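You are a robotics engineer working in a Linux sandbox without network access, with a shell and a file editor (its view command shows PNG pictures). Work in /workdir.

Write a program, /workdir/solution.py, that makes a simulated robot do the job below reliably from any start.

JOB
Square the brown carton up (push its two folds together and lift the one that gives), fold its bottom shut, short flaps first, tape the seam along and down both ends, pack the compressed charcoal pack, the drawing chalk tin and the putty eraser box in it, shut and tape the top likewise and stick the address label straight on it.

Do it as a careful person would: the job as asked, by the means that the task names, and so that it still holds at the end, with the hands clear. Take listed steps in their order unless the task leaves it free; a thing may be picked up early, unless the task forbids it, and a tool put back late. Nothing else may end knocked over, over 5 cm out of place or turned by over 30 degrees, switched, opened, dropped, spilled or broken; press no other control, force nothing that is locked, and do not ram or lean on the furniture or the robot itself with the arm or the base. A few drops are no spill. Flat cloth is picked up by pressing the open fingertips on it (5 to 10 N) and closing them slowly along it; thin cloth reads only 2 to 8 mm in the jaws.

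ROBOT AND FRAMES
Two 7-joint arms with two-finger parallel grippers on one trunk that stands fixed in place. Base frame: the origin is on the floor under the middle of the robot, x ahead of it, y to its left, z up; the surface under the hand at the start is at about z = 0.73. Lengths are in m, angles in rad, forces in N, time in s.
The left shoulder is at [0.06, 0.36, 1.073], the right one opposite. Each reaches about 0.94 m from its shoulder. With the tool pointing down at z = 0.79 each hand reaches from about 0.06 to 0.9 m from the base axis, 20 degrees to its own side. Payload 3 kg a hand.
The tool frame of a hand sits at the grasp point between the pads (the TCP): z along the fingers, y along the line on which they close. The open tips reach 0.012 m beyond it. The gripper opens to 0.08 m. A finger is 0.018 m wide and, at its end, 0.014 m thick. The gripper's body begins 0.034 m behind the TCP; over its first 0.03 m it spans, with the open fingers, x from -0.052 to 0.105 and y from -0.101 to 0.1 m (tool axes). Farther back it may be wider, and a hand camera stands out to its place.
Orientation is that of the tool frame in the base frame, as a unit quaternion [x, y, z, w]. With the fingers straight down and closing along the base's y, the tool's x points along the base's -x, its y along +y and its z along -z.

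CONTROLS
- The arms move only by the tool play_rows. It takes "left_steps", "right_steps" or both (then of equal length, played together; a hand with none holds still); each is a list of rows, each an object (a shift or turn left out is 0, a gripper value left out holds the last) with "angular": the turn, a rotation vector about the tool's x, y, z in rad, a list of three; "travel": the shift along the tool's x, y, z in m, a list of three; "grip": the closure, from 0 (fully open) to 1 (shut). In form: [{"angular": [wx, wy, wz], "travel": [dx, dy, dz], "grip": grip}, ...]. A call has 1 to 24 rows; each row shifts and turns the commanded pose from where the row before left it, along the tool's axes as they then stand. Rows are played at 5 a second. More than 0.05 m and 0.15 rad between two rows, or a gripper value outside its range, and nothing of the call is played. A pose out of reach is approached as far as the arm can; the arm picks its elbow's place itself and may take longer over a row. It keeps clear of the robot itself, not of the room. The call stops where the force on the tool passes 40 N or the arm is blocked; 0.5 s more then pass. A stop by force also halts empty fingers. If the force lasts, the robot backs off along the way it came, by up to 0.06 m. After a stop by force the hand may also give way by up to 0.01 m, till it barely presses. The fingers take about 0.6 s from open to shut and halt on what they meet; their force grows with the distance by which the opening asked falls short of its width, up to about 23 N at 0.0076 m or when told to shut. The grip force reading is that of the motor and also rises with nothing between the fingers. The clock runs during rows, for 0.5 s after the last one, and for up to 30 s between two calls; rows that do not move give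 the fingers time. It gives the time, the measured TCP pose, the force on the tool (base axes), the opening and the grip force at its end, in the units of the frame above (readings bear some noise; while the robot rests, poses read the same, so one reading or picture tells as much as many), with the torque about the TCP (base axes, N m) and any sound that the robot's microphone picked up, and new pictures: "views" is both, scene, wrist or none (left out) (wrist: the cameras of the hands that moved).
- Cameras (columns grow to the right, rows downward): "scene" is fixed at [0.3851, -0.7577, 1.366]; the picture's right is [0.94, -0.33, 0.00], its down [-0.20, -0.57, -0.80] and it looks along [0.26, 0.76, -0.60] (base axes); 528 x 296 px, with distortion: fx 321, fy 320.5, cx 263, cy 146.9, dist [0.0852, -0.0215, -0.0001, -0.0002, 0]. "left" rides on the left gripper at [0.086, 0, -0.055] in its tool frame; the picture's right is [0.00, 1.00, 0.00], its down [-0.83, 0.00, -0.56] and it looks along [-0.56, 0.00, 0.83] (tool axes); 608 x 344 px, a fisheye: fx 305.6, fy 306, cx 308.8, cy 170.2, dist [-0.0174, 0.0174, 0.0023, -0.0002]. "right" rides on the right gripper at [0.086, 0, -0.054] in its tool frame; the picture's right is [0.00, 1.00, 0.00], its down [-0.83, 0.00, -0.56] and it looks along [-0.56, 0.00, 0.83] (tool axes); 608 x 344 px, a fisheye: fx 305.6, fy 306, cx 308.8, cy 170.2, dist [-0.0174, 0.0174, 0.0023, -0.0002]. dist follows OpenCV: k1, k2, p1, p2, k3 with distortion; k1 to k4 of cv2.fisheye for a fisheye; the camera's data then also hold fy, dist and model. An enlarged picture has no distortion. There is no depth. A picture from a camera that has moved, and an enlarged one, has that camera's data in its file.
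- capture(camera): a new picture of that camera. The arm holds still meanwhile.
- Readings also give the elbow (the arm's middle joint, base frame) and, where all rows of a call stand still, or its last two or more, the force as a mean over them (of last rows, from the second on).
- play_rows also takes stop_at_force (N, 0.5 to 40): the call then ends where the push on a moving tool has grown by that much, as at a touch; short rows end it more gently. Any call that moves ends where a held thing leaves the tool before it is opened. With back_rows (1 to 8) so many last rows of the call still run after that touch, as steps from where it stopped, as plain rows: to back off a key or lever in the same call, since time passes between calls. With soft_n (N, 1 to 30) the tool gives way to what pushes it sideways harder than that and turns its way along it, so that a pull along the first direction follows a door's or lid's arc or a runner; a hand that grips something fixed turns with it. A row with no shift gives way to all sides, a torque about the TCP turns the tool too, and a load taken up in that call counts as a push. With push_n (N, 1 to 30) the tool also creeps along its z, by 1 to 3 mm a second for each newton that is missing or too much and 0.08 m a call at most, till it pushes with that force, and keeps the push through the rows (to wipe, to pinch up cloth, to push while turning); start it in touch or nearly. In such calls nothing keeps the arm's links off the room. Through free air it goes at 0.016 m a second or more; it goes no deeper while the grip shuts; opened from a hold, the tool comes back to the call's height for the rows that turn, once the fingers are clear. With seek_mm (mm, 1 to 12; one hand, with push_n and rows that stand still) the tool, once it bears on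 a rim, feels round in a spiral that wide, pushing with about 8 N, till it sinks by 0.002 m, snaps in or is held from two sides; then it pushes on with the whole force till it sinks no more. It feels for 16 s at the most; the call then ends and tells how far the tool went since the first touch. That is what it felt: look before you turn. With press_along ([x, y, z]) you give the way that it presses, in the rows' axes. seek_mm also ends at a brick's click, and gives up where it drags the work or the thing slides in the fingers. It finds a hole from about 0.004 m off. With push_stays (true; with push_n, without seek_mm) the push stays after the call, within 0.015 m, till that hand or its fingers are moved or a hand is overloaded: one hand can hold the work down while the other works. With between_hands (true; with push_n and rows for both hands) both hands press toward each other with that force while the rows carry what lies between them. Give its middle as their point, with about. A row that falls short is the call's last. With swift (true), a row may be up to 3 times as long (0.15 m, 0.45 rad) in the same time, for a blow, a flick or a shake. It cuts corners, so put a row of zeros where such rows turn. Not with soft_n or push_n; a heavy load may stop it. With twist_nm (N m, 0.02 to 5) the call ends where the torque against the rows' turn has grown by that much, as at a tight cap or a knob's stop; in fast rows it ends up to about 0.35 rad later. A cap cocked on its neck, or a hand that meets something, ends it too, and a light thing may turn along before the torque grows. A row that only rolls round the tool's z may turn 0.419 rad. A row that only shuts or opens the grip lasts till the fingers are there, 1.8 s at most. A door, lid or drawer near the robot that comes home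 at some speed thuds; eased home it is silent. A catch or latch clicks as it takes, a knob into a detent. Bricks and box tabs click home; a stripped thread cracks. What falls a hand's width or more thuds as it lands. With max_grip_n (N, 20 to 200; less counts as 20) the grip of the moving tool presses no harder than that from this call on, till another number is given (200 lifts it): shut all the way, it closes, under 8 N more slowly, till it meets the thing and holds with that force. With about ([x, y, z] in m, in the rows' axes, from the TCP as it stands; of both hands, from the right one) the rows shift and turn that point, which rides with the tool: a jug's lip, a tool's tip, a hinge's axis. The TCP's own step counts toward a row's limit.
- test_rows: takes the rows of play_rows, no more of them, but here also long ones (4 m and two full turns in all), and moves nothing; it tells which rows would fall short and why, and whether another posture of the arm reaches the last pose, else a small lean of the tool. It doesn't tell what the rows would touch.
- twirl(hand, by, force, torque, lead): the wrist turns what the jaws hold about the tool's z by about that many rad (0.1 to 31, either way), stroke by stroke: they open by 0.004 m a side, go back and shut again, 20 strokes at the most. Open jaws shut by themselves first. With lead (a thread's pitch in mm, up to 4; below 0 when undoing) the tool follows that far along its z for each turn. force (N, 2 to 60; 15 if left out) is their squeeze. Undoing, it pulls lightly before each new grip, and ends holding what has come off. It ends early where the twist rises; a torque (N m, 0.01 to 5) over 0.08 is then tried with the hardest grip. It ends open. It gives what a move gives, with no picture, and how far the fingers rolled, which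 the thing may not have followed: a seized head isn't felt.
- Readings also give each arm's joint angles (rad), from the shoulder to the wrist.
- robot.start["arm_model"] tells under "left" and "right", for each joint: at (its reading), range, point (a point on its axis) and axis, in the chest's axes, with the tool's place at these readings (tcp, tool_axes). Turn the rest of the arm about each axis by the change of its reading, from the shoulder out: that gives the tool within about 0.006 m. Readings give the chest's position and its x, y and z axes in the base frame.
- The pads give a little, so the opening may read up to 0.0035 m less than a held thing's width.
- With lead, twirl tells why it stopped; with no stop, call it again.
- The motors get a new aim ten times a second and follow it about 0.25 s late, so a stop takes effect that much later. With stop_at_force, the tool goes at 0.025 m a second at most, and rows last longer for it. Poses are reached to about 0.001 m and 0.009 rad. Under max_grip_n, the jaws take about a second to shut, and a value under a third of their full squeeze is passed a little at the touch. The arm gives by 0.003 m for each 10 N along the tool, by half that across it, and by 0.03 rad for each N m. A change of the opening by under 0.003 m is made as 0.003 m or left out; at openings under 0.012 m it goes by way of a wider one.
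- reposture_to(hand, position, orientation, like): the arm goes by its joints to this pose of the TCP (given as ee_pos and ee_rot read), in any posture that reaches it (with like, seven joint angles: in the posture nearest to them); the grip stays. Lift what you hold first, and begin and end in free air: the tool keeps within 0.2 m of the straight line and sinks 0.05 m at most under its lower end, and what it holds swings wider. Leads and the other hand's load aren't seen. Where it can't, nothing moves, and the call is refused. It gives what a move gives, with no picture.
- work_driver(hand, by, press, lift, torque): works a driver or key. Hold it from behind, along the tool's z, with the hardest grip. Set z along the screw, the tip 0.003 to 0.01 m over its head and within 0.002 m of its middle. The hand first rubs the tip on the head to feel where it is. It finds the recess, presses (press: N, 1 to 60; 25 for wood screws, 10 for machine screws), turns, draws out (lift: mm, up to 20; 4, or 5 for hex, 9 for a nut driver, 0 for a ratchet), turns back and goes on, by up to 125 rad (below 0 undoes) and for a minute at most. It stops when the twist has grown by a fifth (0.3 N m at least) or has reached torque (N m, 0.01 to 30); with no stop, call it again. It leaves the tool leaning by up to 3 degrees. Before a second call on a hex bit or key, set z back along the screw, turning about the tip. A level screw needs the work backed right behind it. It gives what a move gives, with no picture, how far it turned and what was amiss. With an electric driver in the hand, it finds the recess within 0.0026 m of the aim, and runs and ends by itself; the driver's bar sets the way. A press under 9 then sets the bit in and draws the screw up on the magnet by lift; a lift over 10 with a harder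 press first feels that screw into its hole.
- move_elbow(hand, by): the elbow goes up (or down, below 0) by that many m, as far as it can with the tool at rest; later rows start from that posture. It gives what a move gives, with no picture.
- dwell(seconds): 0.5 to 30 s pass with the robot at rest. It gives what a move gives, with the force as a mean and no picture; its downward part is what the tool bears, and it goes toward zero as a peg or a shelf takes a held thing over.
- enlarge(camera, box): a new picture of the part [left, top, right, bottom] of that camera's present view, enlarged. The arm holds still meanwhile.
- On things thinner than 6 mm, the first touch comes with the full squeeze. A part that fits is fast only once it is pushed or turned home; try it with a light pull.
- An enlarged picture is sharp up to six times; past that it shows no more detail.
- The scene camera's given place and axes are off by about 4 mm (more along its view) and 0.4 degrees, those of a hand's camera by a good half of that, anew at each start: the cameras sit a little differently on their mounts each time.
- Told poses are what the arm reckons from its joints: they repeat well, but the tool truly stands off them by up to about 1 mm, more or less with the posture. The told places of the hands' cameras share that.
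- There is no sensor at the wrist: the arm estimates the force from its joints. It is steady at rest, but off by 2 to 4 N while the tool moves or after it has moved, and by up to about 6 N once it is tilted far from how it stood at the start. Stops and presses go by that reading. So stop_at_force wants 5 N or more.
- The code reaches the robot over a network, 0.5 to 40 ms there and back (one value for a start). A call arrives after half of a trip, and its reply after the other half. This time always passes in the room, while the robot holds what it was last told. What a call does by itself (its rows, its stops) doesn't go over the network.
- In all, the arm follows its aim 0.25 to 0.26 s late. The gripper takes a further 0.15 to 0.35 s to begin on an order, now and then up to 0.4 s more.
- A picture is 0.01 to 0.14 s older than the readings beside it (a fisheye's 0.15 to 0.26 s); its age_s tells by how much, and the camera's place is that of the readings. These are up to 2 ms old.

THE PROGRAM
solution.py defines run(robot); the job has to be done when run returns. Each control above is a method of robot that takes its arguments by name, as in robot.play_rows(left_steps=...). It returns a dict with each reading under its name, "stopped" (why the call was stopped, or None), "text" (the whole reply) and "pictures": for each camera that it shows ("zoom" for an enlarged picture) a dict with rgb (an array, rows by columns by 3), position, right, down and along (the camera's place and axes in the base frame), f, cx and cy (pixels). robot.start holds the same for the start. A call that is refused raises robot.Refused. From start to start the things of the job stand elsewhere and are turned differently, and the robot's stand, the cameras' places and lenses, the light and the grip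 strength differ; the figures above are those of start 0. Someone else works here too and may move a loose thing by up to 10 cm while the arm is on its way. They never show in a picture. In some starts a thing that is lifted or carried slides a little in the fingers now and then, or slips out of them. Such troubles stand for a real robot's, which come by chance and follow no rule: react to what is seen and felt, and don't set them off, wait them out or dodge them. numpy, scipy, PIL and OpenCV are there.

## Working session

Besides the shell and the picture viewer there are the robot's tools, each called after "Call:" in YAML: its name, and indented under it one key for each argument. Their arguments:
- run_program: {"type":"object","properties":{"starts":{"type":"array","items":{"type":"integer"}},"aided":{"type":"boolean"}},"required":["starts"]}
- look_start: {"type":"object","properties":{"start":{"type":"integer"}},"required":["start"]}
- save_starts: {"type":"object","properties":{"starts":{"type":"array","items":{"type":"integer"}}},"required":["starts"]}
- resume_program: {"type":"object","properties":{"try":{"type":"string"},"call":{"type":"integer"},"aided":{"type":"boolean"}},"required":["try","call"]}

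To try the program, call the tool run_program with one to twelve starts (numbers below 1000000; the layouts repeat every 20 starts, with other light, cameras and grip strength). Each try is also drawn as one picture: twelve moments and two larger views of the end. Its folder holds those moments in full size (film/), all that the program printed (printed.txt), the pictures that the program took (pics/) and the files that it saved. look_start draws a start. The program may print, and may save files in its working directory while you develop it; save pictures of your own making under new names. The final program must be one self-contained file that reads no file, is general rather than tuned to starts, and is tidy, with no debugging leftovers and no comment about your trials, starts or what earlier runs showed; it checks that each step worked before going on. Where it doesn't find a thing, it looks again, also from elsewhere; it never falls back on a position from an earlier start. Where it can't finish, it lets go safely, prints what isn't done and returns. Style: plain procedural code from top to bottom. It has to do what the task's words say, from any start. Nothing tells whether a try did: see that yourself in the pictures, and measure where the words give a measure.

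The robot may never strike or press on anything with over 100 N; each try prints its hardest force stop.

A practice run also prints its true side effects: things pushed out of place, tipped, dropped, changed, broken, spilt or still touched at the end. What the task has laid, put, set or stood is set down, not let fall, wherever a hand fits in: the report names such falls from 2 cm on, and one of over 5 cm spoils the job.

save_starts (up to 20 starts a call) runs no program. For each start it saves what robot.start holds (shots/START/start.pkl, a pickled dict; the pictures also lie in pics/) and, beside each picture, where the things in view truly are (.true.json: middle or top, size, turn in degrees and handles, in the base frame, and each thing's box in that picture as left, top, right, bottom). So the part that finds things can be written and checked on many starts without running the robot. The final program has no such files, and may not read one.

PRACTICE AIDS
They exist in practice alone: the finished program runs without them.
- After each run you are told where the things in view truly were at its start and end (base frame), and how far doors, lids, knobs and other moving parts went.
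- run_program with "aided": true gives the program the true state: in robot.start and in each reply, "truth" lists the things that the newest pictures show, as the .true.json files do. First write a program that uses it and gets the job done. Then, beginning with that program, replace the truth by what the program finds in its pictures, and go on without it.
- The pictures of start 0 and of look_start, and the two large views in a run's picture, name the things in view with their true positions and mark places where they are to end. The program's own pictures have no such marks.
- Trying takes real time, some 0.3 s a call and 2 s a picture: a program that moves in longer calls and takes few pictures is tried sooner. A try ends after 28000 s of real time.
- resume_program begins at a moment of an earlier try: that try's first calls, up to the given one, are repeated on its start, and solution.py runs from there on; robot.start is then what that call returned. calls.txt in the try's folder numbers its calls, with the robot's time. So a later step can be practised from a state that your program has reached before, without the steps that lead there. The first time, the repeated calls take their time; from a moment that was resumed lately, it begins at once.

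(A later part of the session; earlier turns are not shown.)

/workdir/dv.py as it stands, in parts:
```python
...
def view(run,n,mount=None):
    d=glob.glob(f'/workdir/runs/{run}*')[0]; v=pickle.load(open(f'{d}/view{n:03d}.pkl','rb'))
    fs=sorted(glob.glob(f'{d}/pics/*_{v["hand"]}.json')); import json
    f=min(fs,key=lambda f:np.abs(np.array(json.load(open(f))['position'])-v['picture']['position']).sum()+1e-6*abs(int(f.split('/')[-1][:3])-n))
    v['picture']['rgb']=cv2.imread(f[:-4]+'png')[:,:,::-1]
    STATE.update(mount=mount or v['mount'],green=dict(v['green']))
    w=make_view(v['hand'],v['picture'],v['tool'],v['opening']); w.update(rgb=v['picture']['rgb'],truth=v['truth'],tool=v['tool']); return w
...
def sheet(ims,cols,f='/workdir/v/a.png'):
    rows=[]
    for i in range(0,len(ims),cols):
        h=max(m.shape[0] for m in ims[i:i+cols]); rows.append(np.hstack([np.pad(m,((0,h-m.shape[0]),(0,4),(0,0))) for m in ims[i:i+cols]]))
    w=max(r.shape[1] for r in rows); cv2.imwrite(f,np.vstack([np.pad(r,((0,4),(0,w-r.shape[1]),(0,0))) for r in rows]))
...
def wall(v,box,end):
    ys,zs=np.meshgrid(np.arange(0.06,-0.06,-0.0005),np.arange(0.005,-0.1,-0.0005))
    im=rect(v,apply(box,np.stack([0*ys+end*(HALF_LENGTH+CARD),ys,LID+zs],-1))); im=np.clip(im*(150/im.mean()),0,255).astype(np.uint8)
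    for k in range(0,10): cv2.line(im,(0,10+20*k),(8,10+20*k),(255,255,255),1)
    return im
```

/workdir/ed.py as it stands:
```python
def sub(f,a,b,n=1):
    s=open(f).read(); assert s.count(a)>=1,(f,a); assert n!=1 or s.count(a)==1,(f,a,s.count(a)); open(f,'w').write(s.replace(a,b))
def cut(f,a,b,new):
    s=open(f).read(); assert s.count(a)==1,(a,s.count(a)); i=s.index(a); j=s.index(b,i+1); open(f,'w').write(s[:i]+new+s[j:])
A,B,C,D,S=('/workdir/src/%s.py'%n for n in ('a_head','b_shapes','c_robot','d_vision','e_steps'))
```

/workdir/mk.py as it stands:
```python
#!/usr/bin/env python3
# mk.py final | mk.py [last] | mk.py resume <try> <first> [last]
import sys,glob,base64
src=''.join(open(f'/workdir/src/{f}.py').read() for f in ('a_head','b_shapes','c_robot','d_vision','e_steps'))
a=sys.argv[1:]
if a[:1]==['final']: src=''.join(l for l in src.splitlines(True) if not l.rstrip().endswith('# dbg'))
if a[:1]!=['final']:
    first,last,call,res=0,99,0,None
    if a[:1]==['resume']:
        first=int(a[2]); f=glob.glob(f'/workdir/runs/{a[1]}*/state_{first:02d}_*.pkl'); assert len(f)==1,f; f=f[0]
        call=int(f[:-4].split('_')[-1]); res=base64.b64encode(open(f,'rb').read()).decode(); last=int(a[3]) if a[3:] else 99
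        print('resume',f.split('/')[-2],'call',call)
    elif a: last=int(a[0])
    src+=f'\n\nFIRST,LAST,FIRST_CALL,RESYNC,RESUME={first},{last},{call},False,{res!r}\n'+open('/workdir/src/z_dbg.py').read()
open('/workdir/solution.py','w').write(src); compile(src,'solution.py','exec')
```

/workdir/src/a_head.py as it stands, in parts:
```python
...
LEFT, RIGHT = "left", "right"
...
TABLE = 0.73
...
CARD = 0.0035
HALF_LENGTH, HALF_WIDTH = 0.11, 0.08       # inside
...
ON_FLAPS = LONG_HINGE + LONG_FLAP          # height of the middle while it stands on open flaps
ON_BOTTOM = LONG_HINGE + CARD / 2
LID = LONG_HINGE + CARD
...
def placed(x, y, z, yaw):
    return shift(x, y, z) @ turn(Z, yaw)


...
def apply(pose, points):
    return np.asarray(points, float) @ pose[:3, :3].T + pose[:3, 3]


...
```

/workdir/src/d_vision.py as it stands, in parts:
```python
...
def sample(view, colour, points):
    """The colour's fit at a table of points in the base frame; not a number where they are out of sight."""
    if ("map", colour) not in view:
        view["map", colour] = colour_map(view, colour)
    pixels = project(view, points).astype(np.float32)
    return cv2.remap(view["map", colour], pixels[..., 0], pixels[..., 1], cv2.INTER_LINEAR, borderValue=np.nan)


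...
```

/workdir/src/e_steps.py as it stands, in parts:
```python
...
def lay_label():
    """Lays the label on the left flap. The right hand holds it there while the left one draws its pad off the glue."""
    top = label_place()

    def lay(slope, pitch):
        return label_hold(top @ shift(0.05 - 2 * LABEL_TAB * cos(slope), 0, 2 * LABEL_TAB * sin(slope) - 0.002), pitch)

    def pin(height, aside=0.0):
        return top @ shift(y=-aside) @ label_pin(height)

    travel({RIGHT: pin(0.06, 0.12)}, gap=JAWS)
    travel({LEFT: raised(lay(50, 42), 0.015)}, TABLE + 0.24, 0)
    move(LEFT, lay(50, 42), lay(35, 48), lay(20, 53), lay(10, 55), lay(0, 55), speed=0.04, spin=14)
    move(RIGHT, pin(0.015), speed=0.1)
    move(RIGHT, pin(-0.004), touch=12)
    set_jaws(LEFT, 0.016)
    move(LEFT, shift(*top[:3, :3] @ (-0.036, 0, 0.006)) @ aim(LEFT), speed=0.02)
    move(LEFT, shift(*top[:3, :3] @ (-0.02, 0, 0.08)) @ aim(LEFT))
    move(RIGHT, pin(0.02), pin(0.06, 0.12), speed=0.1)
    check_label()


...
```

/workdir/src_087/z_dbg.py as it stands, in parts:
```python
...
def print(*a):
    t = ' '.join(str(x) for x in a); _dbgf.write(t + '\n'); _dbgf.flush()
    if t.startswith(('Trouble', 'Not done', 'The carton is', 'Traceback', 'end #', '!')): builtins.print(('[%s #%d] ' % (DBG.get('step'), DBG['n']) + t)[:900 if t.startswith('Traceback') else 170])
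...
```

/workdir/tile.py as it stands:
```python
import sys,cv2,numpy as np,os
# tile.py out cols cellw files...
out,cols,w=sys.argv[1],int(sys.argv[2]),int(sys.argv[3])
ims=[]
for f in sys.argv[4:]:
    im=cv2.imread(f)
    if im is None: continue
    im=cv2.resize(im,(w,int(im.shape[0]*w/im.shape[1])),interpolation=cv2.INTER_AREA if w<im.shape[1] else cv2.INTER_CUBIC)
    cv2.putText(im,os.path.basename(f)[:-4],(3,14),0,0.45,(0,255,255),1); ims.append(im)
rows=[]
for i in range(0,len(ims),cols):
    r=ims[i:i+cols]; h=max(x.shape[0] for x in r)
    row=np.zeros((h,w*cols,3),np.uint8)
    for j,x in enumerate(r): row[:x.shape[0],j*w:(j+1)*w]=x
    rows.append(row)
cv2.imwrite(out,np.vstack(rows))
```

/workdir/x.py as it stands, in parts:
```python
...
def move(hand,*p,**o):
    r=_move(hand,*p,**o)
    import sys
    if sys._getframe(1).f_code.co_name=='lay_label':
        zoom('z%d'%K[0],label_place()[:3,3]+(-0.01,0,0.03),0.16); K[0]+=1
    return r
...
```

```bash
cd /workdir && python3 tile.py v/a.png 3 420 runs/102_start1030/z?.png;  ./lg 102_start1030 403 450 'play|dwel' | cut -c1-130
```

```text
403 t745 take_label:1442| L[0.6472,0.1069,0.9504] F[-2.8,0.2,-1.8] o0.0003 | | 
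405 t750 travel:486| R[0.7089,-0.3082,0.9001] F[-0.9,-3.4,-1.7] o0.0798 | | 
406 t754 travel:486| L[0.6004,-0.1707,0.9198] F[-0.8,0.8,-1.6] o0.0003 | | 
407 t757 lay_label:1471| L[0.5781,-0.1712,0.852] F[0.4,0.2,1.1] o0.0003 | | 
410 t759 lay_label:1472| R[0.7081,-0.1876,0.8555] F[0.1,-5.2,-0.9] o0.0798 | | 
412 t760 lay_label:1473| R[0.7081,-0.1875,0.8397] F[-2.1,-4.2,4.1] o0.0801 | | 
414 t761 set_jaws:415| L[0.5776,-0.1709,0.85] F[-1.1,0.4,-1.8] o0.0162 | | 
415 t764 lay_label:1475| L[0.5416,-0.1717,0.8573] F[-0.4,-1.1,-1.3] o0.0162 | | 
417 t765 lay_label:1476| L[0.5214,-0.1706,0.9364] F[-2.4,0.7,-1.7] o0.0162 | | 
419 t767 lay_label:1477| R[0.7083,-0.3078,0.9014] F[-0.1,-3.8,-0.8] o0.0798 | | 
421 t772 travel:486| L[0.4711,-0.0597,1.0978] F[-2.4,-0.2,-1.1] o0.0162 R[0.4706,-0.3604,1.0978] F[-0.2,-1.6,-0.5] o0.0798 | | 
422 t773 travel:486| L[0.4712,-0.0597,1.0978] F[-2.4,-0.2,-1.0] o0.0162 R[0.4707,-0.3604,1.0978] F[-0.2,-1.6,-0.6] o0.0798 | | 
425 t778 travel:486| L[0.6589,-0.1673,0.8578] F[-0.7,-1.0,-1.2] o0.0000 R[0.48,-0.5805,1.0995] F[-0.7,-0.3,-0.7] o0.0000 | | 
426 t779 press_label:1487| L[0.6595,-0.1677,0.8524] F[-2.0,0.8,-0.5] o0.0000 | | 
427 t781 press_label:1488| L[0.66,-0.1684,0.8386] F[-3.7,-0.3,10.5] o0.0000 | | 
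428 t782 dwel press_label:1489| L[0.66,-0.1684,0.8386] F[-3.6,-0.4,10.6] o0.0000 R[0.4797,-0.5804,1.0997] F[-0.6,-0.4,-0.9] o0.000
429 t783 press_label:1490| L[0.6598,-0.1675,0.8526] F[-0.8,0.6,0.0] o0.0000 | | 
430 t784 press_label:1487| L[0.6219,-0.1682,0.8536] F[-1.3,-1.1,0.0] o0.0000 | | 
431 t786 press_label:1488| L[0.6215,-0.1679,0.8387] F[-3.4,2.4,9.7] o0.0000 | | 
432 t787 dwel press_label:1489| L[0.6215,-0.1679,0.8387] F[-3.3,2.2,9.7] o0.0000 R[0.4797,-0.5803,1.0997] F[0.4,-0.6,-1.6] o0.0000
433 t788 press_label:1490| L[0.6215,-0.1676,0.8536] F[-2.2,0.4,-0.1] o0.0000 | | 
434 t789 press_label:1487| L[0.5832,-0.1681,0.8536] F[-2.0,0.4,0.8] o0.0000 | | 
435 t790 press_label:1488| L[0.5836,-0.1683,0.8389] F[-4.0,4.3,8.8] o0.0000 | | 
436 t792 dwel press_label:1489| L[0.5836,-0.1683,0.8389] F[-4.1,4.1,9.0] o0.0000 R[0.4797,-0.5803,1.0997] F[0.8,-0.6,-1.0] o0.0000
437 t793 press_label:1490| L[0.5836,-0.1682,0.8534] F[0.9,-0.7,-0.5] o0.0000 | | 
438 t797 travel:486| L[0.4708,-0.0579,1.0988] F[-1.5,-0.1,-1.0] o0.0000 R[0.4717,-0.3605,1.0987] F[0.3,-1.1,-1.0] o0.0000 | | 
442 t801 travel:486| L[0.4797,0.1597,1.1001] F[-0.7,-0.8,0.1] o0.0000 | | 
443 t804 travel:486| R[0.5604,-0.5943,1.0575] F[0.6,-0.9,-0.4] o0.0000 | | 
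445 t806 travel:486| R[0.4804,-0.5799,1.1006] F[0.4,0.1,-2.0] o0.0000 | | 
```

View /workdir/v/a.png

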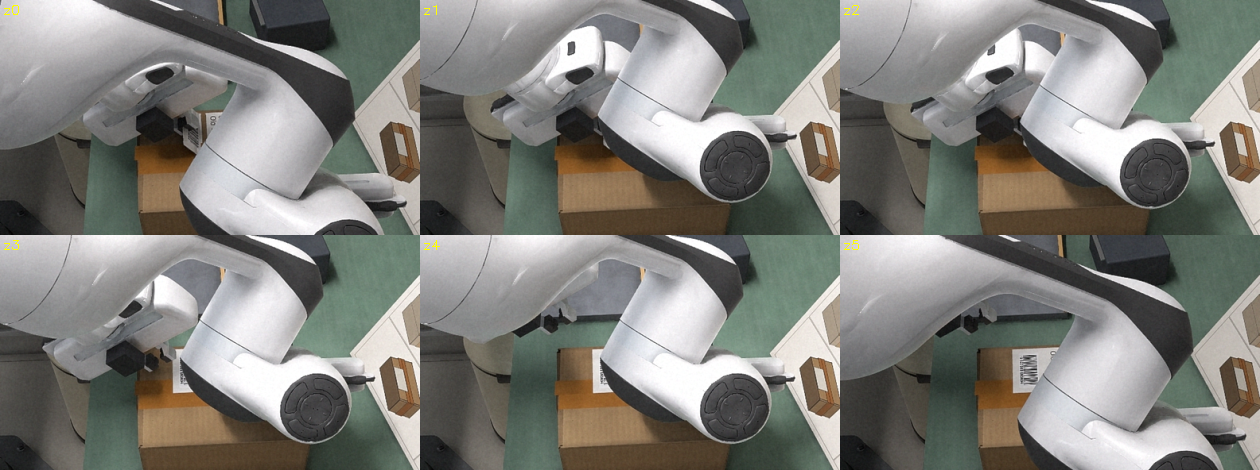

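```bash
cd /workdir && python3 - <<'E'
from ed import *
sub(S,"move(RIGHT, pin(-0.004), touch=12)","move(RIGHT, pin(-0.0055), touch=12)")
E
python3 mk.py
```

```text
(no output)
```

Call:
run_program:
  starts: [75,36,72,101,103,104]
  aided: true

```text
start 75: the program ran to its end; ended at 662 s after 358 calls; force stops 0; side effects: none; picture: runs/103_start75/film.png
truly, at the start (base frame, m): brown carton middle [0.638, -0.183, 0.732], turned -75.0 degrees; compressed charcoal pack middle [0.643, 0.151, 0.76], turned -79.0 degrees; brown carton inside top [0.6, -0.193, 0.813], turned -75.0 degrees; drawing chalk tin middle [0.552, 0.148, 0.759], turned -79.0 degrees; putty eraser box middle [0.584, 0.037, 0.765], turned 11.0 degrees; address label middle [0.772, 0.076, 0.805], turned -80.0 degrees; brown carton back bottom flap middle [0.595, -0.36, 0.741], turned to 0.0 degrees (shut 90.0, open 0.0); brown carton back wall middle [0.679, -0.338, 0.741], turned to 178.0 degrees (shut 90.0, open 0.0); brown carton front bottom flap middle [0.554, -0.205, 0.732], turned to 0.0 degrees (shut 90.0, open 0.0); brown carton left bottom flap middle [0.55, -0.175, 0.738], turned to 0.0 degrees (shut 90.0, open 0.0); brown carton left wall middle [0.63, -0.154, 0.738], turned to 2.0 degrees (shut 90.0, open 0.0); brown carton back top flap middle [0.762, -0.316, 0.741], turned to 0.0 degrees (shut 90.0, open 0.0); order board middle [0.605, 0.113, 0.746], turned -79.0 degrees; brown carton front top flap middle [0.721, -0.161, 0.732], turned to 0.0 degrees (shut 90.0, open 0.0); brown carton left top flap middle [0.71, -0.133, 0.738], turned to 0.0 degrees (shut 90.0, open 0.0); label feeder middle [0.798, 0.081, 0.767], turned -80.0 degrees
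truly, at the end (base frame, m): brown carton middle [0.628, -0.306, 0.856], turned 2.0 degrees; compressed charcoal pack middle [0.643, 0.151, 0.76], turned -79.0 degrees; brown carton inside top [0.626, -0.225, 0.896], turned 2.0 degrees; drawing chalk tin middle [0.552, 0.148, 0.759], turned -79.0 degrees; putty eraser box middle [0.584, 0.037, 0.765], turned 11.0 degrees; address label middle [0.772, 0.076, 0.805], turned -80.0 degrees; order board middle [0.605, 0.113, 0.746], turned -79.0 degrees; brown carton front bottom flap middle [0.627, -0.266, 0.902], turned to 90.2 degrees (shut 90.0, open 0.0); brown carton left bottom flap middle [0.558, -0.228, 0.898], turned to 90.0 degrees (shut 90.0, open 0.0); brown carton back wall middle [0.63, -0.143, 0.856], turned to 92.4 degrees (shut 90.0, open 0.0); brown carton back bottom flap middle [0.631, -0.183, 0.902], turned to 90.3 degrees (shut 90.0, open 0.0); brown carton left wall middle [0.517, -0.228, 0.856], turned to 87.6 degrees (shut 90.0, open 0.0); red tape gun middle [0.664, -0.753, 0.759], turned 0.0 degrees
truly, parts that move: brown carton back bottom flap turns from 90 (shut) to 0 (open) degrees: 0 at the start, -2.4 to 90.3 on the way, 90.3 at the end; brown carton back wall turns from 90 (shut) to 0 (open) degrees: 178 at the start, 45 to 178 on the way, 92.4 at the end; brown carton front bottom flap turns from 90 (shut) to 0 (open) degrees: 0 at the start, 0 to 90.3 on the way, 90.2 at the end; brown carton left bottom flap turns from 90 (shut) to 0 (open) degrees: 0 at the start, 0 to 147.5 on the way, 90 at the end; brown carton left wall turns from 90 (shut) to 0 (open) degrees: 2 at the start, 2 to 135 on the way, 87.6 at the end; brown carton back top flap turns from 90 (shut) to 0 (open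) degrees: 0 at the start, -0.5 to 1.3 on the way, 0.6 at the end; brown carton front top flap turns from 90 (shut) to 0 (open) degrees: 0 at the start, 0 to 2.2 on the way, 0.8 at the end; brown carton left top flap turns from 90 (shut) to 0 (open) degrees: 0 at the start, 0 to 0 on the way, -0 at the end
[7 #173] Trouble: the tape does not cover the seam and both ends
[7 #234] Trouble: the tape does not cover the seam and both ends
[7 #295] Trouble: the tape does not cover the seam and both ends
[7 #355] Trouble: the tape does not cover the seam and both ends
[7 #358] Not done: tape the bottom; turn the carton over; open the top; pack the charcoal pack; pack the chalk tin; pack the eraser box; fold the top's short flaps; fold 
[7 #358] end #358 t662 cpu 14

start 36: the program ran to its end; ended at 733 s after 399 calls; force stops 0; side effects: none; picture: runs/103_start36/film.png
truly, at the start (base frame, m): brown carton middle [0.644, -0.19, 0.732], turned -71.0 degrees; compressed charcoal pack middle [0.647, 0.13, 0.76], turned -87.0 degrees; brown carton inside top [0.606, -0.203, 0.813], turned -71.0 degrees; drawing chalk tin middle [0.556, 0.14, 0.759], turned -87.0 degrees; putty eraser box middle [0.573, 0.025, 0.765], turned 3.0 degrees; address label middle [0.771, 0.109, 0.805], turned -105.0 degrees; order board middle [0.604, 0.097, 0.746], turned -87.0 degrees; label feeder middle [0.797, 0.102, 0.767], turned -105.0 degrees; brown carton left bottom flap middle [0.556, -0.189, 0.738], turned to 0.0 degrees (shut 90.0, open 0.0); brown carton front bottom flap middle [0.562, -0.219, 0.732], turned to 0.0 degrees (shut 90.0, open 0.0); brown carton left wall middle [0.633, -0.162, 0.738], turned to 2.0 degrees (shut 90.0, open 0.0);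 brown carton back bottom flap middle [0.616, -0.37, 0.741], turned to 0.0 degrees (shut 90.0, open 0.0); brown carton back wall middle [0.697, -0.341, 0.741], turned to 178.0 degrees (shut 90.0, open 0.0); brown carton left top flap middle [0.711, -0.134, 0.738], turned to 0.0 degrees (shut 90.0, open 0.0); brown carton front top flap middle [0.725, -0.161, 0.732], turned to 0.0 degrees (shut 90.0, open 0.0)
truly, at the end (base frame, m): brown carton middle [0.612, -0.305, 0.856], turned 1.0 degrees; compressed charcoal pack middle [0.647, 0.13, 0.76], turned -87.0 degrees; brown carton inside top [0.61, -0.224, 0.896], turned 1.0 degrees; drawing chalk tin middle [0.556, 0.14, 0.759], turned -87.0 degrees; putty eraser box middle [0.573, 0.025, 0.765], turned 3.0 degrees; address label middle [0.771, 0.109, 0.805], turned -105.0 degrees; order board middle [0.604, 0.097, 0.746], turned -87.0 degrees; brown carton front bottom flap middle [0.611, -0.265, 0.902], turned to 90.3 degrees (shut 90.0, open 0.0); brown carton back wall middle [0.616, -0.142, 0.856], turned to 92.4 degrees (shut 90.0, open 0.0); brown carton left bottom flap middle [0.542, -0.226, 0.898], turned to 90.0 degrees (shut 90.0, open 0.0); brown carton back bottom flap middle [0.616, -0.183, 0.902], turned to 90.3 degrees (shut 90.0, open 0.0); brown carton left wall middle [0.502, -0.225, 0.856], turned to 87.6 degrees (shut 90.0, open 0.0); red tape gun middle [0.663, -0.754, 0.759], turned 0.0 degrees; brown carton front top flap middle [0.612, -0.305, 0.77], turned to 1.0 degrees (shut 90.0, open 0.0)
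truly, parts that move: brown carton left bottom flap turns from 90 (shut) to 0 (open) degrees: 0 at the start, 0 to 148 on the way, 90 at the end; brown carton front bottom flap turns from 90 (shut) to 0 (open) degrees: 0 at the start, 0 to 90.3 on the way, 90.3 at the end; brown carton left wall turns from 90 (shut) to 0 (open) degrees: 2 at the start, 2 to 135 on the way, 87.6 at the end; brown carton back bottom flap turns from 90 (shut) to 0 (open) degrees: 0 at the start, -2.4 to 90.3 on the way, 90.3 at the end; brown carton back wall turns from 90 (shut) to 0 (open) degrees: 178 at the start, 45 to 178 on the way, 92.4 at the end; brown carton left top flap turns from 90 (shut) to 0 (open) degrees: 0 at the start, 0 to 0 on the way, -0 at the end; brown carton front top flap turns from 90 (shut) to 0 (open) degrees: 0 at the start, 0 to 2 on the way, 1 at the end; brown carton right bottom flap turns from 90 (shut) to 0 (open) degrees: -0 at the start, -0 to 150.1 on the way, 90 at the end
[7 #142] Trouble: the tape gun has slid in the jaws
[7 #171] Trouble: the tape gun has slid in the jaws
[7 #240] Trouble: the tape does not cover the seam and both ends
[7 #265] Trouble: the tape gun has slid in the jaws
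[7 #332] Trouble: the tape does not cover the seam and both ends
[7 #396] Trouble: the tape does not cover the seam and both ends
[7 #399] Not done: tape the bottom; turn the carton over; open the top; pack the charcoal pack; pack the chalk tin; pack the eraser box; fold the top's short flaps; fold 
[7 #399] end #399 t733 cpu 15

start 72: the program ran to its end; ended at 688 s after 372 calls; force stops 0; side effects: none; picture: runs/103_start72/film.png
truly, at the start (base frame, m): brown carton middle [0.537, -0.163, 0.732], turned -90.0 degrees; compressed charcoal pack middle [0.551, 0.132, 0.76], turned -88.0 degrees; brown carton inside top [0.498, -0.163, 0.813], turned -90.0 degrees; drawing chalk tin middle [0.461, 0.143, 0.759], turned -88.0 degrees; putty eraser box middle [0.475, 0.029, 0.765], turned 2.0 degrees; address label middle [0.655, 0.07, 0.805], turned -87.0 degrees; label feeder middle [0.681, 0.071, 0.767], turned -87.0 degrees; brown carton back bottom flap middle [0.451, -0.323, 0.741], turned to 0.0 degrees (shut 90.0, open 0.0); brown carton back wall middle [0.538, -0.323, 0.741], turned to 178.0 degrees (shut 90.0, open 0.0); brown carton right bottom flap middle [0.455, -0.353, 0.735], turned to -0.0 degrees (shut 90.0, open 0.0); brown carton right wall middle [0.538, -0.353, 0.735], turned to 2.0 degrees (shut 90.0, open 0.0); order board middle [0.508, 0.1, 0.746], turned -88.0 degrees; brown carton back top flap middle [0.624, -0.323, 0.741], turned to 0.0 degrees (shut 90.0, open 0.0); brown carton front bottom flap middle [0.451, -0.163, 0.732], turned to 0.0 degrees (shut 90.0, open 0.0); brown carton left bottom flap middle [0.455, -0.133, 0.738], turned to 0.0 degrees (shut 90.0, open 0.0); brown carton left wall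 middle [0.537, -0.133, 0.738], turned to 2.0 degrees (shut 90.0, open 0.0)
truly, at the end (base frame, m): brown carton middle [0.629, -0.307, 0.856], turned 3.0 degrees; compressed charcoal pack middle [0.551, 0.132, 0.76], turned -88.0 degrees; brown carton inside top [0.624, -0.225, 0.896], turned 3.0 degrees; drawing chalk tin middle [0.461, 0.143, 0.759], turned -88.0 degrees; putty eraser box middle [0.475, 0.029, 0.765], turned 2.0 degrees; address label middle [0.655, 0.07, 0.805], turned -87.0 degrees; order board middle [0.508, 0.1, 0.746], turned -88.0 degrees; brown carton front bottom flap middle [0.626, -0.266, 0.902], turned to 90.2 degrees (shut 90.0, open 0.0); red tape gun middle [0.565, -0.753, 0.759], turned 0.0 degrees; label feeder middle [0.681, 0.071, 0.767], turned -87.0 degrees; brown carton left bottom flap middle [0.555, -0.23, 0.898], turned to 90.0 degrees (shut 90.0, open 0.0); brown carton back wall middle [0.623, -0.143, 0.856], turned to 91.5 degrees (shut 90.0, open 0.0); brown carton back bottom flap middle [0.625, -0.184, 0.902], turned to 90.3 degrees (shut 90.0, open 0.0); brown carton left wall middle [0.514, -0.231, 0.856], turned to 88.5 degrees (shut 90.0, open 0.0)
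truly, parts that move: brown carton back bottom flap turns from 90 (shut) to 0 (open) degrees: 0 at the start, -2.2 to 90.3 on the way, 90.3 at the end; brown carton back wall turns from 90 (shut) to 0 (open) degrees: 178 at the start, 45 to 178 on the way, 91.5 at the end; brown carton right bottom flap turns from 90 (shut) to 0 (open) degrees: -0 at the start, -0 to 149.6 on the way, 90 at the end; brown carton right wall turns from 90 (shut) to 0 (open) degrees: 2 at the start, 2 to 135 on the way, 88.5 at the end; brown carton back top flap turns from 90 (shut) to 0 (open) degrees: 0 at the start, -0.2 to 1.2 on the way, 0.5 at the end; brown carton front bottom flap turns from 90 (shut) to 0 (open) degrees: 0 at the start, -0.1 to 90.3 on the way, 90.2 at the end; brown carton left bottom flap turns from 90 (shut) to 0 (open) degrees: 0 at the start, 0 to 149 on the way, 90 at the end; brown carton left wall turns from 90 (shut) to 0 (open) degrees: 2 at the start, 2 to 135 on the way, 88.5 at the end
[7 #184] Trouble: the tape does not cover the seam and both ends
[7 #245] Trouble: the tape does not cover the seam and both ends
[7 #307] Trouble: the tape does not cover the seam and both ends
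[7 #369] Trouble: the tape does not cover the seam and both ends
[7 #372] Not done: tape the bottom; turn the carton over; open the top; pack the charcoal pack; pack the chalk tin; pack the eraser box; fold the top's short flaps; fold 
[7 #372] end #372 t688 cpu 15

start 101: the program ran to its end; ended at 767 s after 419 calls; force stops 0; side effects: none; picture: runs/103_start101/film.png
truly, at the start (base frame, m): brown carton middle [0.594, -0.054, 0.732], turned -89.0 degrees; compressed charcoal pack middle [0.602, 0.25, 0.76], turned -99.0 degrees; brown carton inside top [0.554, -0.054, 0.813], turned -89.0 degrees; drawing chalk tin middle [0.515, 0.278, 0.759], turned -99.0 degrees; putty eraser box middle [0.508, 0.163, 0.765], turned -9.0 degrees; address label middle [0.739, 0.126, 0.805], turned -60.0 degrees; brown carton back wall middle [0.596, -0.214, 0.741], turned to 178.0 degrees (shut 90.0, open 0.0); brown carton left wall middle [0.593, -0.024, 0.738], turned to 2.0 degrees (shut 90.0, open 0.0); brown carton back bottom flap middle [0.509, -0.215, 0.741], turned to 0.0 degrees (shut 90.0, open 0.0); brown carton front bottom flap middle [0.507, -0.055, 0.732], turned to 0.0 degrees (shut 90.0, open 0.0); brown carton left bottom flap middle [0.511, -0.025, 0.738], turned to 0.0 degrees (shut 90.0, open 0.0); brown carton back top flap middle [0.682, -0.212, 0.741], turned to 0.0 degrees (shut 90.0, open 0.0); brown carton front top flap middle [0.68, -0.053, 0.732], turned to 0.0 degrees (shut 90.0, open 0.0); brown carton right wall middle [0.596, -0.244, 0.735], turned to 2.0 degrees (shut 90.0, open 0.0); brown carton left top flap middle [0.676, -0.022, 0.738], turned to 0.0 degrees (shut 90.0, open 0.0); order board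 middle [0.553, 0.227, 0.746], turned -99.0 degrees
truly, at the end (base frame, m): brown carton middle [0.632, -0.252, 0.856], turned 6.0 degrees; compressed charcoal pack middle [0.602, 0.25, 0.76], turned -99.0 degrees; brown carton inside top [0.625, -0.17, 0.896], turned 6.0 degrees; drawing chalk tin middle [0.515, 0.278, 0.759], turned -99.0 degrees; putty eraser box middle [0.508, 0.163, 0.765], turned -9.0 degrees; address label middle [0.739, 0.126, 0.805], turned -60.0 degrees; order board middle [0.553, 0.227, 0.746], turned -99.0 degrees; brown carton back wall middle [0.623, -0.088, 0.856], turned to 92.4 degrees (shut 90.0, open 0.0); brown carton back bottom flap middle [0.627, -0.129, 0.902], turned to 90.3 degrees (shut 90.0, open 0.0); red tape gun middle [0.612, -0.665, 0.759], turned 0.0 degrees; brown carton left bottom flap middle [0.557, -0.178, 0.898], turned to 90.3 degrees (shut 90.0, open 0.0); brown carton left wall middle [0.516, -0.181, 0.856], turned to 87.6 degrees (shut 90.0, open 0.0); brown carton back top flap middle [0.623, -0.089, 0.77], turned to 0.7 degrees (shut 90.0, open 0.0); brown carton right bottom flap middle [0.699, -0.162, 0.898], turned to 90.0 degrees (shut 90.0, open 0.0); label feeder middle [0.762, 0.139, 0.767], turned -60.0 degrees; brown carton front bottom flap middle [0.629, -0.211, 0.902], turned to 90.3 degrees (shut 90.0, open 0.0)
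truly, parts that move: brown carton back wall turns from 90 (shut) to 0 (open) degrees: 178 at the start, 45 to 178 on the way, 92.4 at the end; brown carton left wall turns from 90 (shut) to 0 (open) degrees: 2 at the start, 2 to 135 on the way, 87.6 at the end; brown carton back bottom flap turns from 90 (shut) to 0 (open) degrees: 0 at the start, -2.3 to 90.3 on the way, 90.3 at the end; brown carton front bottom flap turns from 90 (shut) to 0 (open) degrees: 0 at the start, 0 to 90.3 on the way, 90.3 at the end; brown carton left bottom flap turns from 90 (shut) to 0 (open) degrees: 0 at the start, 0 to 150 on the way, 90.3 at the end; brown carton back top flap turns from 90 (shut) to 0 (open) degrees: 0 at the start, -0.1 to 1.4 on the way, 0.7 at the end; brown carton front top flap turns from 90 (shut) to 0 (open) degrees: 0 at the start, 0 to 2.1 on the way, 1.1 at the end; brown carton right wall turns from 90 (shut) to 0 (open) degrees: 2 at the start, 2 to 135 on the way, 87.6 at the end
[7 #145] Trouble: the tape gun has slid in the jaws
[7 #210] Trouble: the tape does not cover the seam and both ends
[7 #269] Trouble: the tape does not cover the seam and both ends
[7 #293] Trouble: the tape gun slipped out of the jaws
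[7 #355] Trouble: the tape does not cover the seam and both ends
[7 #416] Trouble: the tape does not cover the seam and both ends
[7 #419] Not done: tape the bottom; turn the carton over; open the top; pack the charcoal pack; pack the chalk tin; pack the eraser box; fold the top's short flaps; fold 
[7 #419] end #419 t767 cpu 17

start 103: the program ran to its end; ended at 666 s after 356 calls; force stops 0; side effects: none; picture: runs/103_start103/film.png
truly, at the start (base frame, m): brown carton middle [0.541, -0.174, 0.732], turned -82.0 degrees; compressed charcoal pack middle [0.55, 0.145, 0.76], turned -88.0 degrees; brown carton inside top [0.502, -0.179, 0.813], turned -82.0 degrees; drawing chalk tin middle [0.459, 0.157, 0.759], turned -88.0 degrees; putty eraser box middle [0.473, 0.043, 0.765], turned 2.0 degrees; address label middle [0.663, 0.122, 0.805], turned -104.0 degrees; brown carton back wall middle [0.564, -0.332, 0.741], turned to 178.0 degrees (shut 90.0, open 0.0); brown carton back bottom flap middle [0.478, -0.344, 0.741], turned to 0.0 degrees (shut 90.0, open 0.0); brown carton back top flap middle [0.649, -0.32, 0.741], turned to 0.0 degrees (shut 90.0, open 0.0); label feeder middle [0.688, 0.115, 0.767], turned -104.0 degrees; order board middle [0.506, 0.114, 0.746], turned -88.0 degrees; brown carton front bottom flap middle [0.456, -0.186, 0.732], turned to 0.0 degrees (shut 90.0, open 0.0); brown carton left bottom flap middle [0.455, -0.156, 0.738], turned to 0.0 degrees (shut 90.0, open 0.0); brown carton left wall middle [0.537, -0.144, 0.738], turned to 2.0 degrees (shut 90.0, open 0.0); brown carton front top flap middle [0.627, -0.162, 0.732], turned to 0.0 degrees (shut 90.0, open 0.0); red tape gun middle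 [0.597, -0.52, 0.759], turned 12.0 degrees
truly, at the end (base frame, m): brown carton middle [0.629, -0.298, 0.856], turned 1.0 degrees; compressed charcoal pack middle [0.55, 0.145, 0.76], turned -88.0 degrees; brown carton inside top [0.628, -0.216, 0.896], turned 1.0 degrees; drawing chalk tin middle [0.459, 0.157, 0.759], turned -88.0 degrees; putty eraser box middle [0.473, 0.043, 0.765], turned 2.0 degrees; address label middle [0.663, 0.122, 0.805], turned -104.0 degrees; order board middle [0.506, 0.114, 0.746], turned -88.0 degrees; red tape gun middle [0.562, -0.744, 0.759], turned 0.0 degrees; label feeder middle [0.688, 0.115, 0.767], turned -104.0 degrees; brown carton front bottom flap middle [0.628, -0.257, 0.902], turned to 90.2 degrees (shut 90.0, open 0.0); brown carton back wall middle [0.629, -0.134, 0.856], turned to 90.8 degrees (shut 90.0, open 0.0); brown carton back bottom flap middle [0.629, -0.175, 0.902], turned to 90.3 degrees (shut 90.0, open 0.0); brown carton left bottom flap middle [0.558, -0.217, 0.898], turned to 90.0 degrees (shut 90.0, open 0.0); brown carton left wall middle [0.517, -0.217, 0.856], turned to 89.2 degrees (shut 90.0, open 0.0)
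truly, parts that move: brown carton back wall turns from 90 (shut) to 0 (open) degrees: 178 at the start, 45 to 178 on the way, 90.8 at the end; brown carton back bottom flap turns from 90 (shut) to 0 (open) degrees: 0 at the start, -2.5 to 90.3 on the way, 90.3 at the end; brown carton back top flap turns from 90 (shut) to 0 (open) degrees: 0 at the start, 0 to 1.3 on the way, 0.8 at the end; brown carton front bottom flap turns from 90 (shut) to 0 (open) degrees: 0 at the start, -0.3 to 90.3 on the way, 90.2 at the end; brown carton left bottom flap turns from 90 (shut) to 0 (open) degrees: 0 at the start, 0 to 148.2 on the way, 90 at the end; brown carton left wall turns from 90 (shut) to 0 (open) degrees: 2 at the start, 2 to 135 on the way, 89.2 at the end; brown carton front top flap turns from 90 (shut) to 0 (open) degrees: 0 at the start, 0 to 1.9 on the way, 1.2 at the end; brown carton left top flap turns from 90 (shut) to 0 (open) degrees: 0 at the start, 0 to 0 on the way, -0 at the end
[7 #177] Trouble: the tape does not cover the seam and both ends
[7 #236] Trouble: the tape does not cover the seam and both ends
[7 #296] Trouble: the tape does not cover the seam and both ends
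[7 #353] Trouble: the tape does not cover the seam and both ends
[7 #356] Not done: tape the bottom; turn the carton over; open the top; pack the charcoal pack; pack the chalk tin; pack the eraser box; fold the top's short flaps; fold 
[7 #356] end #356 t666 cpu 16

start 104: the program ran to its end; ended at 719 s after 387 calls; force stops 1, the hardest at 40 N; side effects: none; picture: runs/103_start104/film.png
truly, at the start (base frame, m): brown carton middle [0.543, -0.07, 0.732], turned -95.0 degrees; compressed charcoal pack middle [0.57, 0.223, 0.76], turned -84.0 degrees; brown carton inside top [0.503, -0.066, 0.813], turned -95.0 degrees; drawing chalk tin middle [0.479, 0.229, 0.759], turned -84.0 degrees; putty eraser box middle [0.5, 0.116, 0.765], turned 6.0 degrees; address label middle [0.685, 0.222, 0.805], turned -95.0 degrees; brown carton back top flap middle [0.614, -0.237, 0.741], turned to 0.0 degrees (shut 90.0, open 0.0); brown carton back wall middle [0.528, -0.229, 0.741], turned to 178.0 degrees (shut 90.0, open 0.0); brown carton right wall middle [0.526, -0.259, 0.735], turned to 2.0 degrees (shut 90.0, open 0.0); brown carton back bottom flap middle [0.442, -0.222, 0.741], turned to 0.0 degrees (shut 90.0, open 0.0); brown carton right bottom flap middle [0.444, -0.252, 0.735], turned to -0.0 degrees (shut 90.0, open 0.0); red tape gun middle [0.587, -0.446, 0.759], turned 31.0 degrees; brown carton front top flap middle [0.629, -0.078, 0.732], turned to 0.0 degrees (shut 90.0, open 0.0); brown carton left top flap middle [0.627, -0.047, 0.738], turned to 0.0 degrees (shut 90.0, open 0.0); brown carton left wall middle [0.545, -0.04, 0.738], turned to 2.0 degrees (shut 90.0, open 0.0); brown carton front bottom flap middle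 [0.457, -0.062, 0.732], turned to 0.0 degrees (shut 90.0, open 0.0)
truly, at the end (base frame, m): brown carton middle [0.634, -0.25, 0.856], turned 5.0 degrees; compressed charcoal pack middle [0.57, 0.223, 0.76], turned -84.0 degrees; brown carton inside top [0.627, -0.168, 0.896], turned 5.0 degrees; drawing chalk tin middle [0.479, 0.229, 0.759], turned -84.0 degrees; putty eraser box middle [0.5, 0.116, 0.765], turned 6.0 degrees; address label middle [0.685, 0.222, 0.805], turned -95.0 degrees; order board middle [0.528, 0.189, 0.746], turned -84.0 degrees; brown carton back wall middle [0.627, -0.086, 0.856], turned to 92.4 degrees (shut 90.0, open 0.0); brown carton back bottom flap middle [0.63, -0.127, 0.902], turned to 90.3 degrees (shut 90.0, open 0.0); brown carton left bottom flap middle [0.559, -0.175, 0.898], turned to 90.3 degrees (shut 90.0, open 0.0); red tape gun middle [0.638, -0.487, 0.759], turned 2.0 degrees; label feeder middle [0.711, 0.22, 0.767], turned -95.0 degrees; brown carton left wall middle [0.519, -0.177, 0.856], turned to 87.6 degrees (shut 90.0, open 0.0); brown carton back top flap middle [0.627, -0.087, 0.77], turned to 0.8 degrees (shut 90.0, open 0.0); brown carton right bottom flap middle [0.701, -0.161, 0.897], turned to 91.5 degrees (shut 90.0, open 0.0); brown carton front bottom flap middle [0.63, -0.209, 0.902], turned to 90.2 degrees (shut 90.0, open 0.0)
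truly, parts that move: brown carton back top flap turns from 90 (shut) to 0 (open) degrees: 0 at the start, -0.5 to 1.1 on the way, 0.8 at the end; brown carton back wall turns from 90 (shut) to 0 (open) degrees: 178 at the start, 45 to 178 on the way, 92.4 at the end; brown carton right wall turns from 90 (shut) to 0 (open) degrees: 2 at the start, 2 to 135 on the way, 87.6 at the end; brown carton back bottom flap turns from 90 (shut) to 0 (open) degrees: 0 at the start, -2.4 to 90.3 on the way, 90.3 at the end; brown carton right bottom flap turns from 90 (shut) to 0 (open) degrees: -0 at the start, -0 to 152.3 on the way, 91.5 at the end; brown carton front top flap turns from 90 (shut) to 0 (open) degrees: 0 at the start, 0 to 2.3 on the way, 2.1 at the end; brown carton left top flap turns from 90 (shut) to 0 (open) degrees: 0 at the start, 0 to 0 on the way, -0 at the end; brown carton left wall turns from 90 (shut) to 0 (open) degrees: 2 at the start, 2 to 135 on the way, 87.6 at the end
[7 #180] Trouble: the tape does not cover the seam and both ends
[7 #242] Trouble: the tape does not cover the seam and both ends
[7 #266] Trouble: the tape gun slipped out of the jaws
[7 #298] Trouble: stopped in row 12 (right hand): the force on the tool passed its limit at 40 N (the readings are from after the stop); the commanded pose is now the mea
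[7 #328] Trouble: the tape gun has slid in the jaws
[7 #384] Trouble: the tape gun slipped out of the jaws
[7 #387] Not done: tape the bottom; turn the carton over; open the top; pack the charcoal pack; pack the chalk tin; pack the eraser box; fold the top's short flaps; fold 
[7 #387] end #387 t720 cpu 21
```

```bash
cd /workdir && for s in 75 36 103; do echo == $s; grep -E "PRESS|GAINS|Trouble" runs/103_start$s/dbg.txt | sed 's/np.float64//g; s/0000000000*[0-9]//g; s/\(\.[0-9][0-9][0-9]\)[0-9]*/\1/g; s/  */ /g' | cut -c1-70 | head -14 | tr '\n' ';' ; echo; done; cat > t27.py <<'E'
exec(open('dv.py').read())
ims=[]
for r in sys.argv[1:]:
    L=[l for l in open(glob.glob(f'runs/{r}*')[0]+'/log.txt')]
    ns=[int(l.split()[0]) for l in L if ' capt ' in l]
    far=[n for n in ns if n+1 not in ns and n-1 not in ns and (n-3 in ns and n-4 in ns or n-2 in ns and n-3 in ns or n-4 in ns and n-5 in ns) and n>150]
    for n in far[:1]:
        v=view(r,n); ims.append(np.ascontiguousarray(v['rgb'][:,:,::-1])); print(r,n)
sheet(ims,2)
E
python3 t27.py 103_start75 103_start36 103_start103 103_start101; ./lg 103_start104 294 300
```

```text
== 75
GAINS [ 0.01 -0.03 -0.1 -0.08 -0.03 -0.08 0.11 -0.07 -0.07 -0.01 0.05];PRESS 0.118 4.1 0.022 22.1;PRESS -0.118 4.0 0.022 22.5;GAINS [0.6 0.61 0.63 0.63 0.65 0.65 0.67 0.65 0.66 0.67 0.68];GAINS [0.5 0.46 0.39 0.38];GAINS [ 0. 0. -0. 0.];Trouble: the tape does not cover the seam and both ends;GAINS [0.6 0.6 0.62 0.63 0.66 0.65 0.67 0.65 0.66 0.65 0.67];GAINS [0.51 0.47 0.4 0.37];GAINS [-0.01 -0. 0. 0. ];PRESS 0.118 4.1 0.022 22.1;PRESS -0.118 5.6 0.022 21.7;GAINS [0.62 0.61 0.63 0.64 0.66 0.66 0.67 0.67 0.67 0.66 0.67];GAINS [0.49 0.45 0.4 0.38];
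== 36
GAINS [ 0. -0.04 -0.04 -0. -0.09 -0.11 -0.01 -0.05 -0.01 -0.02 0.04];Trouble: the tape gun has slid in the jaws;GAINS [-0.02 -0.01 -0.04 -0.06 -0.02 -0.07 -0.06 0.05 -0.02 0. 0.04];Trouble: the tape gun has slid in the jaws;GAINS [-0.01 -0.01 -0.08 -0.03 0.03 -0.01 -0.06 0.05 -0.02 -0.04 0.04];PRESS 0.118 3.7 0.022 22.4;PRESS 0.115 3.6 0.022 21.8;PRESS 0.113 4.0 0.022 21.8;PRESS 0.111 4.1 0.022 22.3;PRESS -0.118 5.4 0.022 22.2;GAINS [0.59 0.57 0.56 0.56 0.6 0.63 0.63 0.64 0.65 0.64 0.67];GAINS [0.45 0.44 0.36 0.31];GAINS [0.06 0.06 0.05 0.03];Trouble: the tape does not cover the seam and both ends;
== 103
GAINS [-0.02 -0.01 -0.08 -0.15 -0.14 -0.12 0.07 -0.06 -0.12 -0.13 0.06;PRESS 0.118 4.0 0.021 36.3;PRESS -0.118 12.6 0.021 35.7;GAINS [0.64 0.63 0.65 0.67 0.69 0.7 0.72 0.72 0.7 0.68 0.7 ];GAINS [0.38 0.4 0.4 0.4 ];GAINS [-0.09 -0.09 -0.07 -0.05];Trouble: the tape does not cover the seam and both ends;GAINS [0.64 0.65 0.65 0.68 0.68 0.69 0.68 0.71 0.69 0.7 0.69];GAINS [0.4 0.38 0.39 0.37];GAINS [-0.07 -0.05 -0.09 -0.08];PRESS 0.118 3.2 0.021 36.2;PRESS 0.115 4.9 0.022 36.4;PRESS -0.118 7.2 0.021 36.3;GAINS [0.63 0.63 0.66 0.66 0.68 0.7 0.71 0.69 0.72 0.71 0.68];
103_start75 173
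103_start36 158
103_start103 177
103_start101 163
294 t542 travel:486| R[0.4961,-0.6154,1.0572] F[0.8,0.1,-1.5] o0.0800 | bbf=90 fbf=90 lbf=90 lw=88 rbf=92 c[0.629,-0.25,0.856] y4 t90 | 
296 t545 travel:486| R[0.6027,-0.5821,0.8264] F[-0.2,-0.1,-0.8] o0.0499 | bbf=90 fbf=90 ftf=2 lbf=90 lw=88 c[0.629,-0.25,0.856] y4 t90 | 
297 t547 slide_gun:1104| R[0.6038,-0.5853,0.7968] F[-5.2,2.0,14.1] o0.0496 | bbf=90 fbf=90 ftf=2 lbf=90 lw=88 c[0.629,-0.25,0.856] y4 t90 | 
298 t550 slide_gun:1105| R[0.6078,-0.5821,0.7969] F[-0.5,0.5,0.7] o0.0499 | bbf=90 fbf=90 ftf=2 lbf=90 lw=88 c[0.629,-0.25,0.856] y4 t90 | ,the hardest at 40 N stopped in row 12 (right hand): the force on the tool passed its limit at 40 N (the readin
299 t551 let_go:1509| L[0.4781,0.161,1.1399] F[0.6,-0.5,0.1] o0.0641 R[0.6068,-0.5825,0.8359] F[-1.2,-0.1,0.2] o0.0499 | bbf=90 fbf=90 ftf=2 lbf=90 lw=88 rbf=92 c[0.629,-0.25,0.856] y4 t90 | ,the hardest at 40 N
300 t552 repo straighten:469| L[0.4804,0.1602,1.1001] F[0.5,-0.6,0.3] o0.0641 | bbf=90 fbf=90 ftf=2 lbf=90 lw=88 c[0.629,-0.25,0.856] y4 t90 | ,the hardest at 40 N
```

View /workdir/v/a.png

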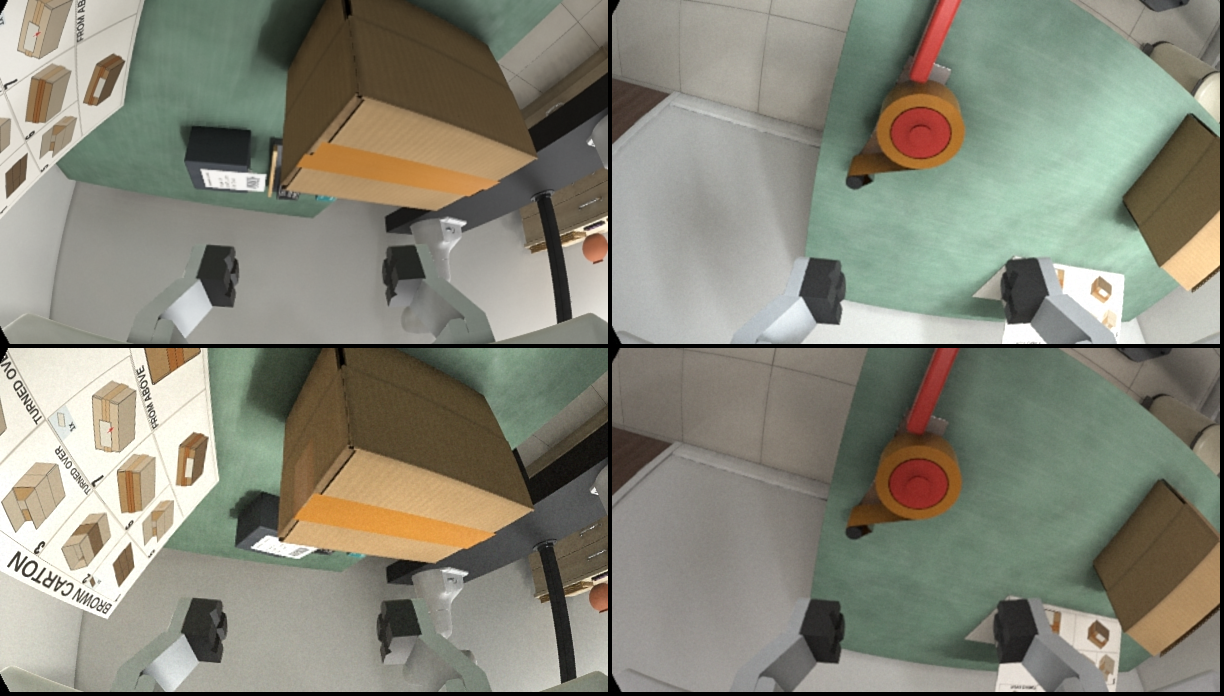

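```bash
cd /workdir && cat > t27.py <<'E'
exec(open('dv.py').read())
import re
ims=[]
for r in sys.argv[1:]:
    d=glob.glob(f'runs/{r}*')[0]
    txt=open(d+'/dbg.txt').read().split('\n'); L=open(d+'/log.txt').read().split('\n')
    ns=[int(l.split()[0]) for l in L if ' capt ' in l]
    last=None; k=0; out=[]
    for l in txt:
        m=re.match(r'  fit (\d+) brown (stan|upri) q\S+ \((\S+) (\S+) (\S+)\)',l)
        if m: last=m; k=0
        if l.startswith('GAINS'):
            k+=1
            if k==3: out.append(last)
    for m in out[:1]+out[-1:]:
        n=min(x for x in ns if x>int(m[1])+1); v=view(r,n)
        box=placed(float(m[3]),float(m[4]),TABLE+(ON_FLAPS if m[2]=='stan' else ON_BOTTOM),float(m[5]))
        ims.append(wall(v,box,1))
        for v in (v,): 
            v['map','r']=v['red'].astype(np.float32)
            far=[(HALF_LENGTH+CARD,0,LID-dn) for dn in np.arange(0.012,0.036,0.003)]
            P=apply(box,[np.add(far,(0,a,0)) for a in (0,0.045,-0.045)])
            eye=apply(np.linalg.inv(box),v['camera'][:3,3])-far[4]
            print(r,n,'graze %.0f'%np.degrees(np.arcsin(eye[0]/np.linalg.norm(eye))),*['%s %+.2f'%(c,(lambda s:np.mean(s[0]-(s[1]+s[2])/2))(sample(v,c,P))) for c in ('r','blue','light')])
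sheet(ims,6)
E
python3 t27.py 103_start75 103_start36 103_start103 103_start101 103_start72 103_start104
```

```text
103_start75 173 graze 16 r -0.00 blue -0.00 light +0.01
103_start75 355 graze 15 r +0.07 blue -0.06 light +0.06
103_start36 240 graze 17 r +0.06 blue -0.05 light +0.06
103_start36 396 graze 15 r +0.06 blue -0.05 light +0.06
103_start103 177 graze 17 r +0.03 blue +0.08 light +0.23
103_start103 353 graze 16 r +0.03 blue +0.07 light +0.21
103_start101 210 graze 15 r +0.05 blue -0.03 light +0.10
103_start101 416 graze 12 r +0.04 blue +0.02 light +0.12
103_start72 184 graze 15 r +0.04 blue -0.03 light +0.12
103_start72 369 graze 13 r +0.02 blue +0.00 light +0.12
103_start104 180 graze 15 r +0.03 blue +0.11 light +0.27
103_start104 344 graze 13 r +0.00 blue +0.12 light +0.33
```

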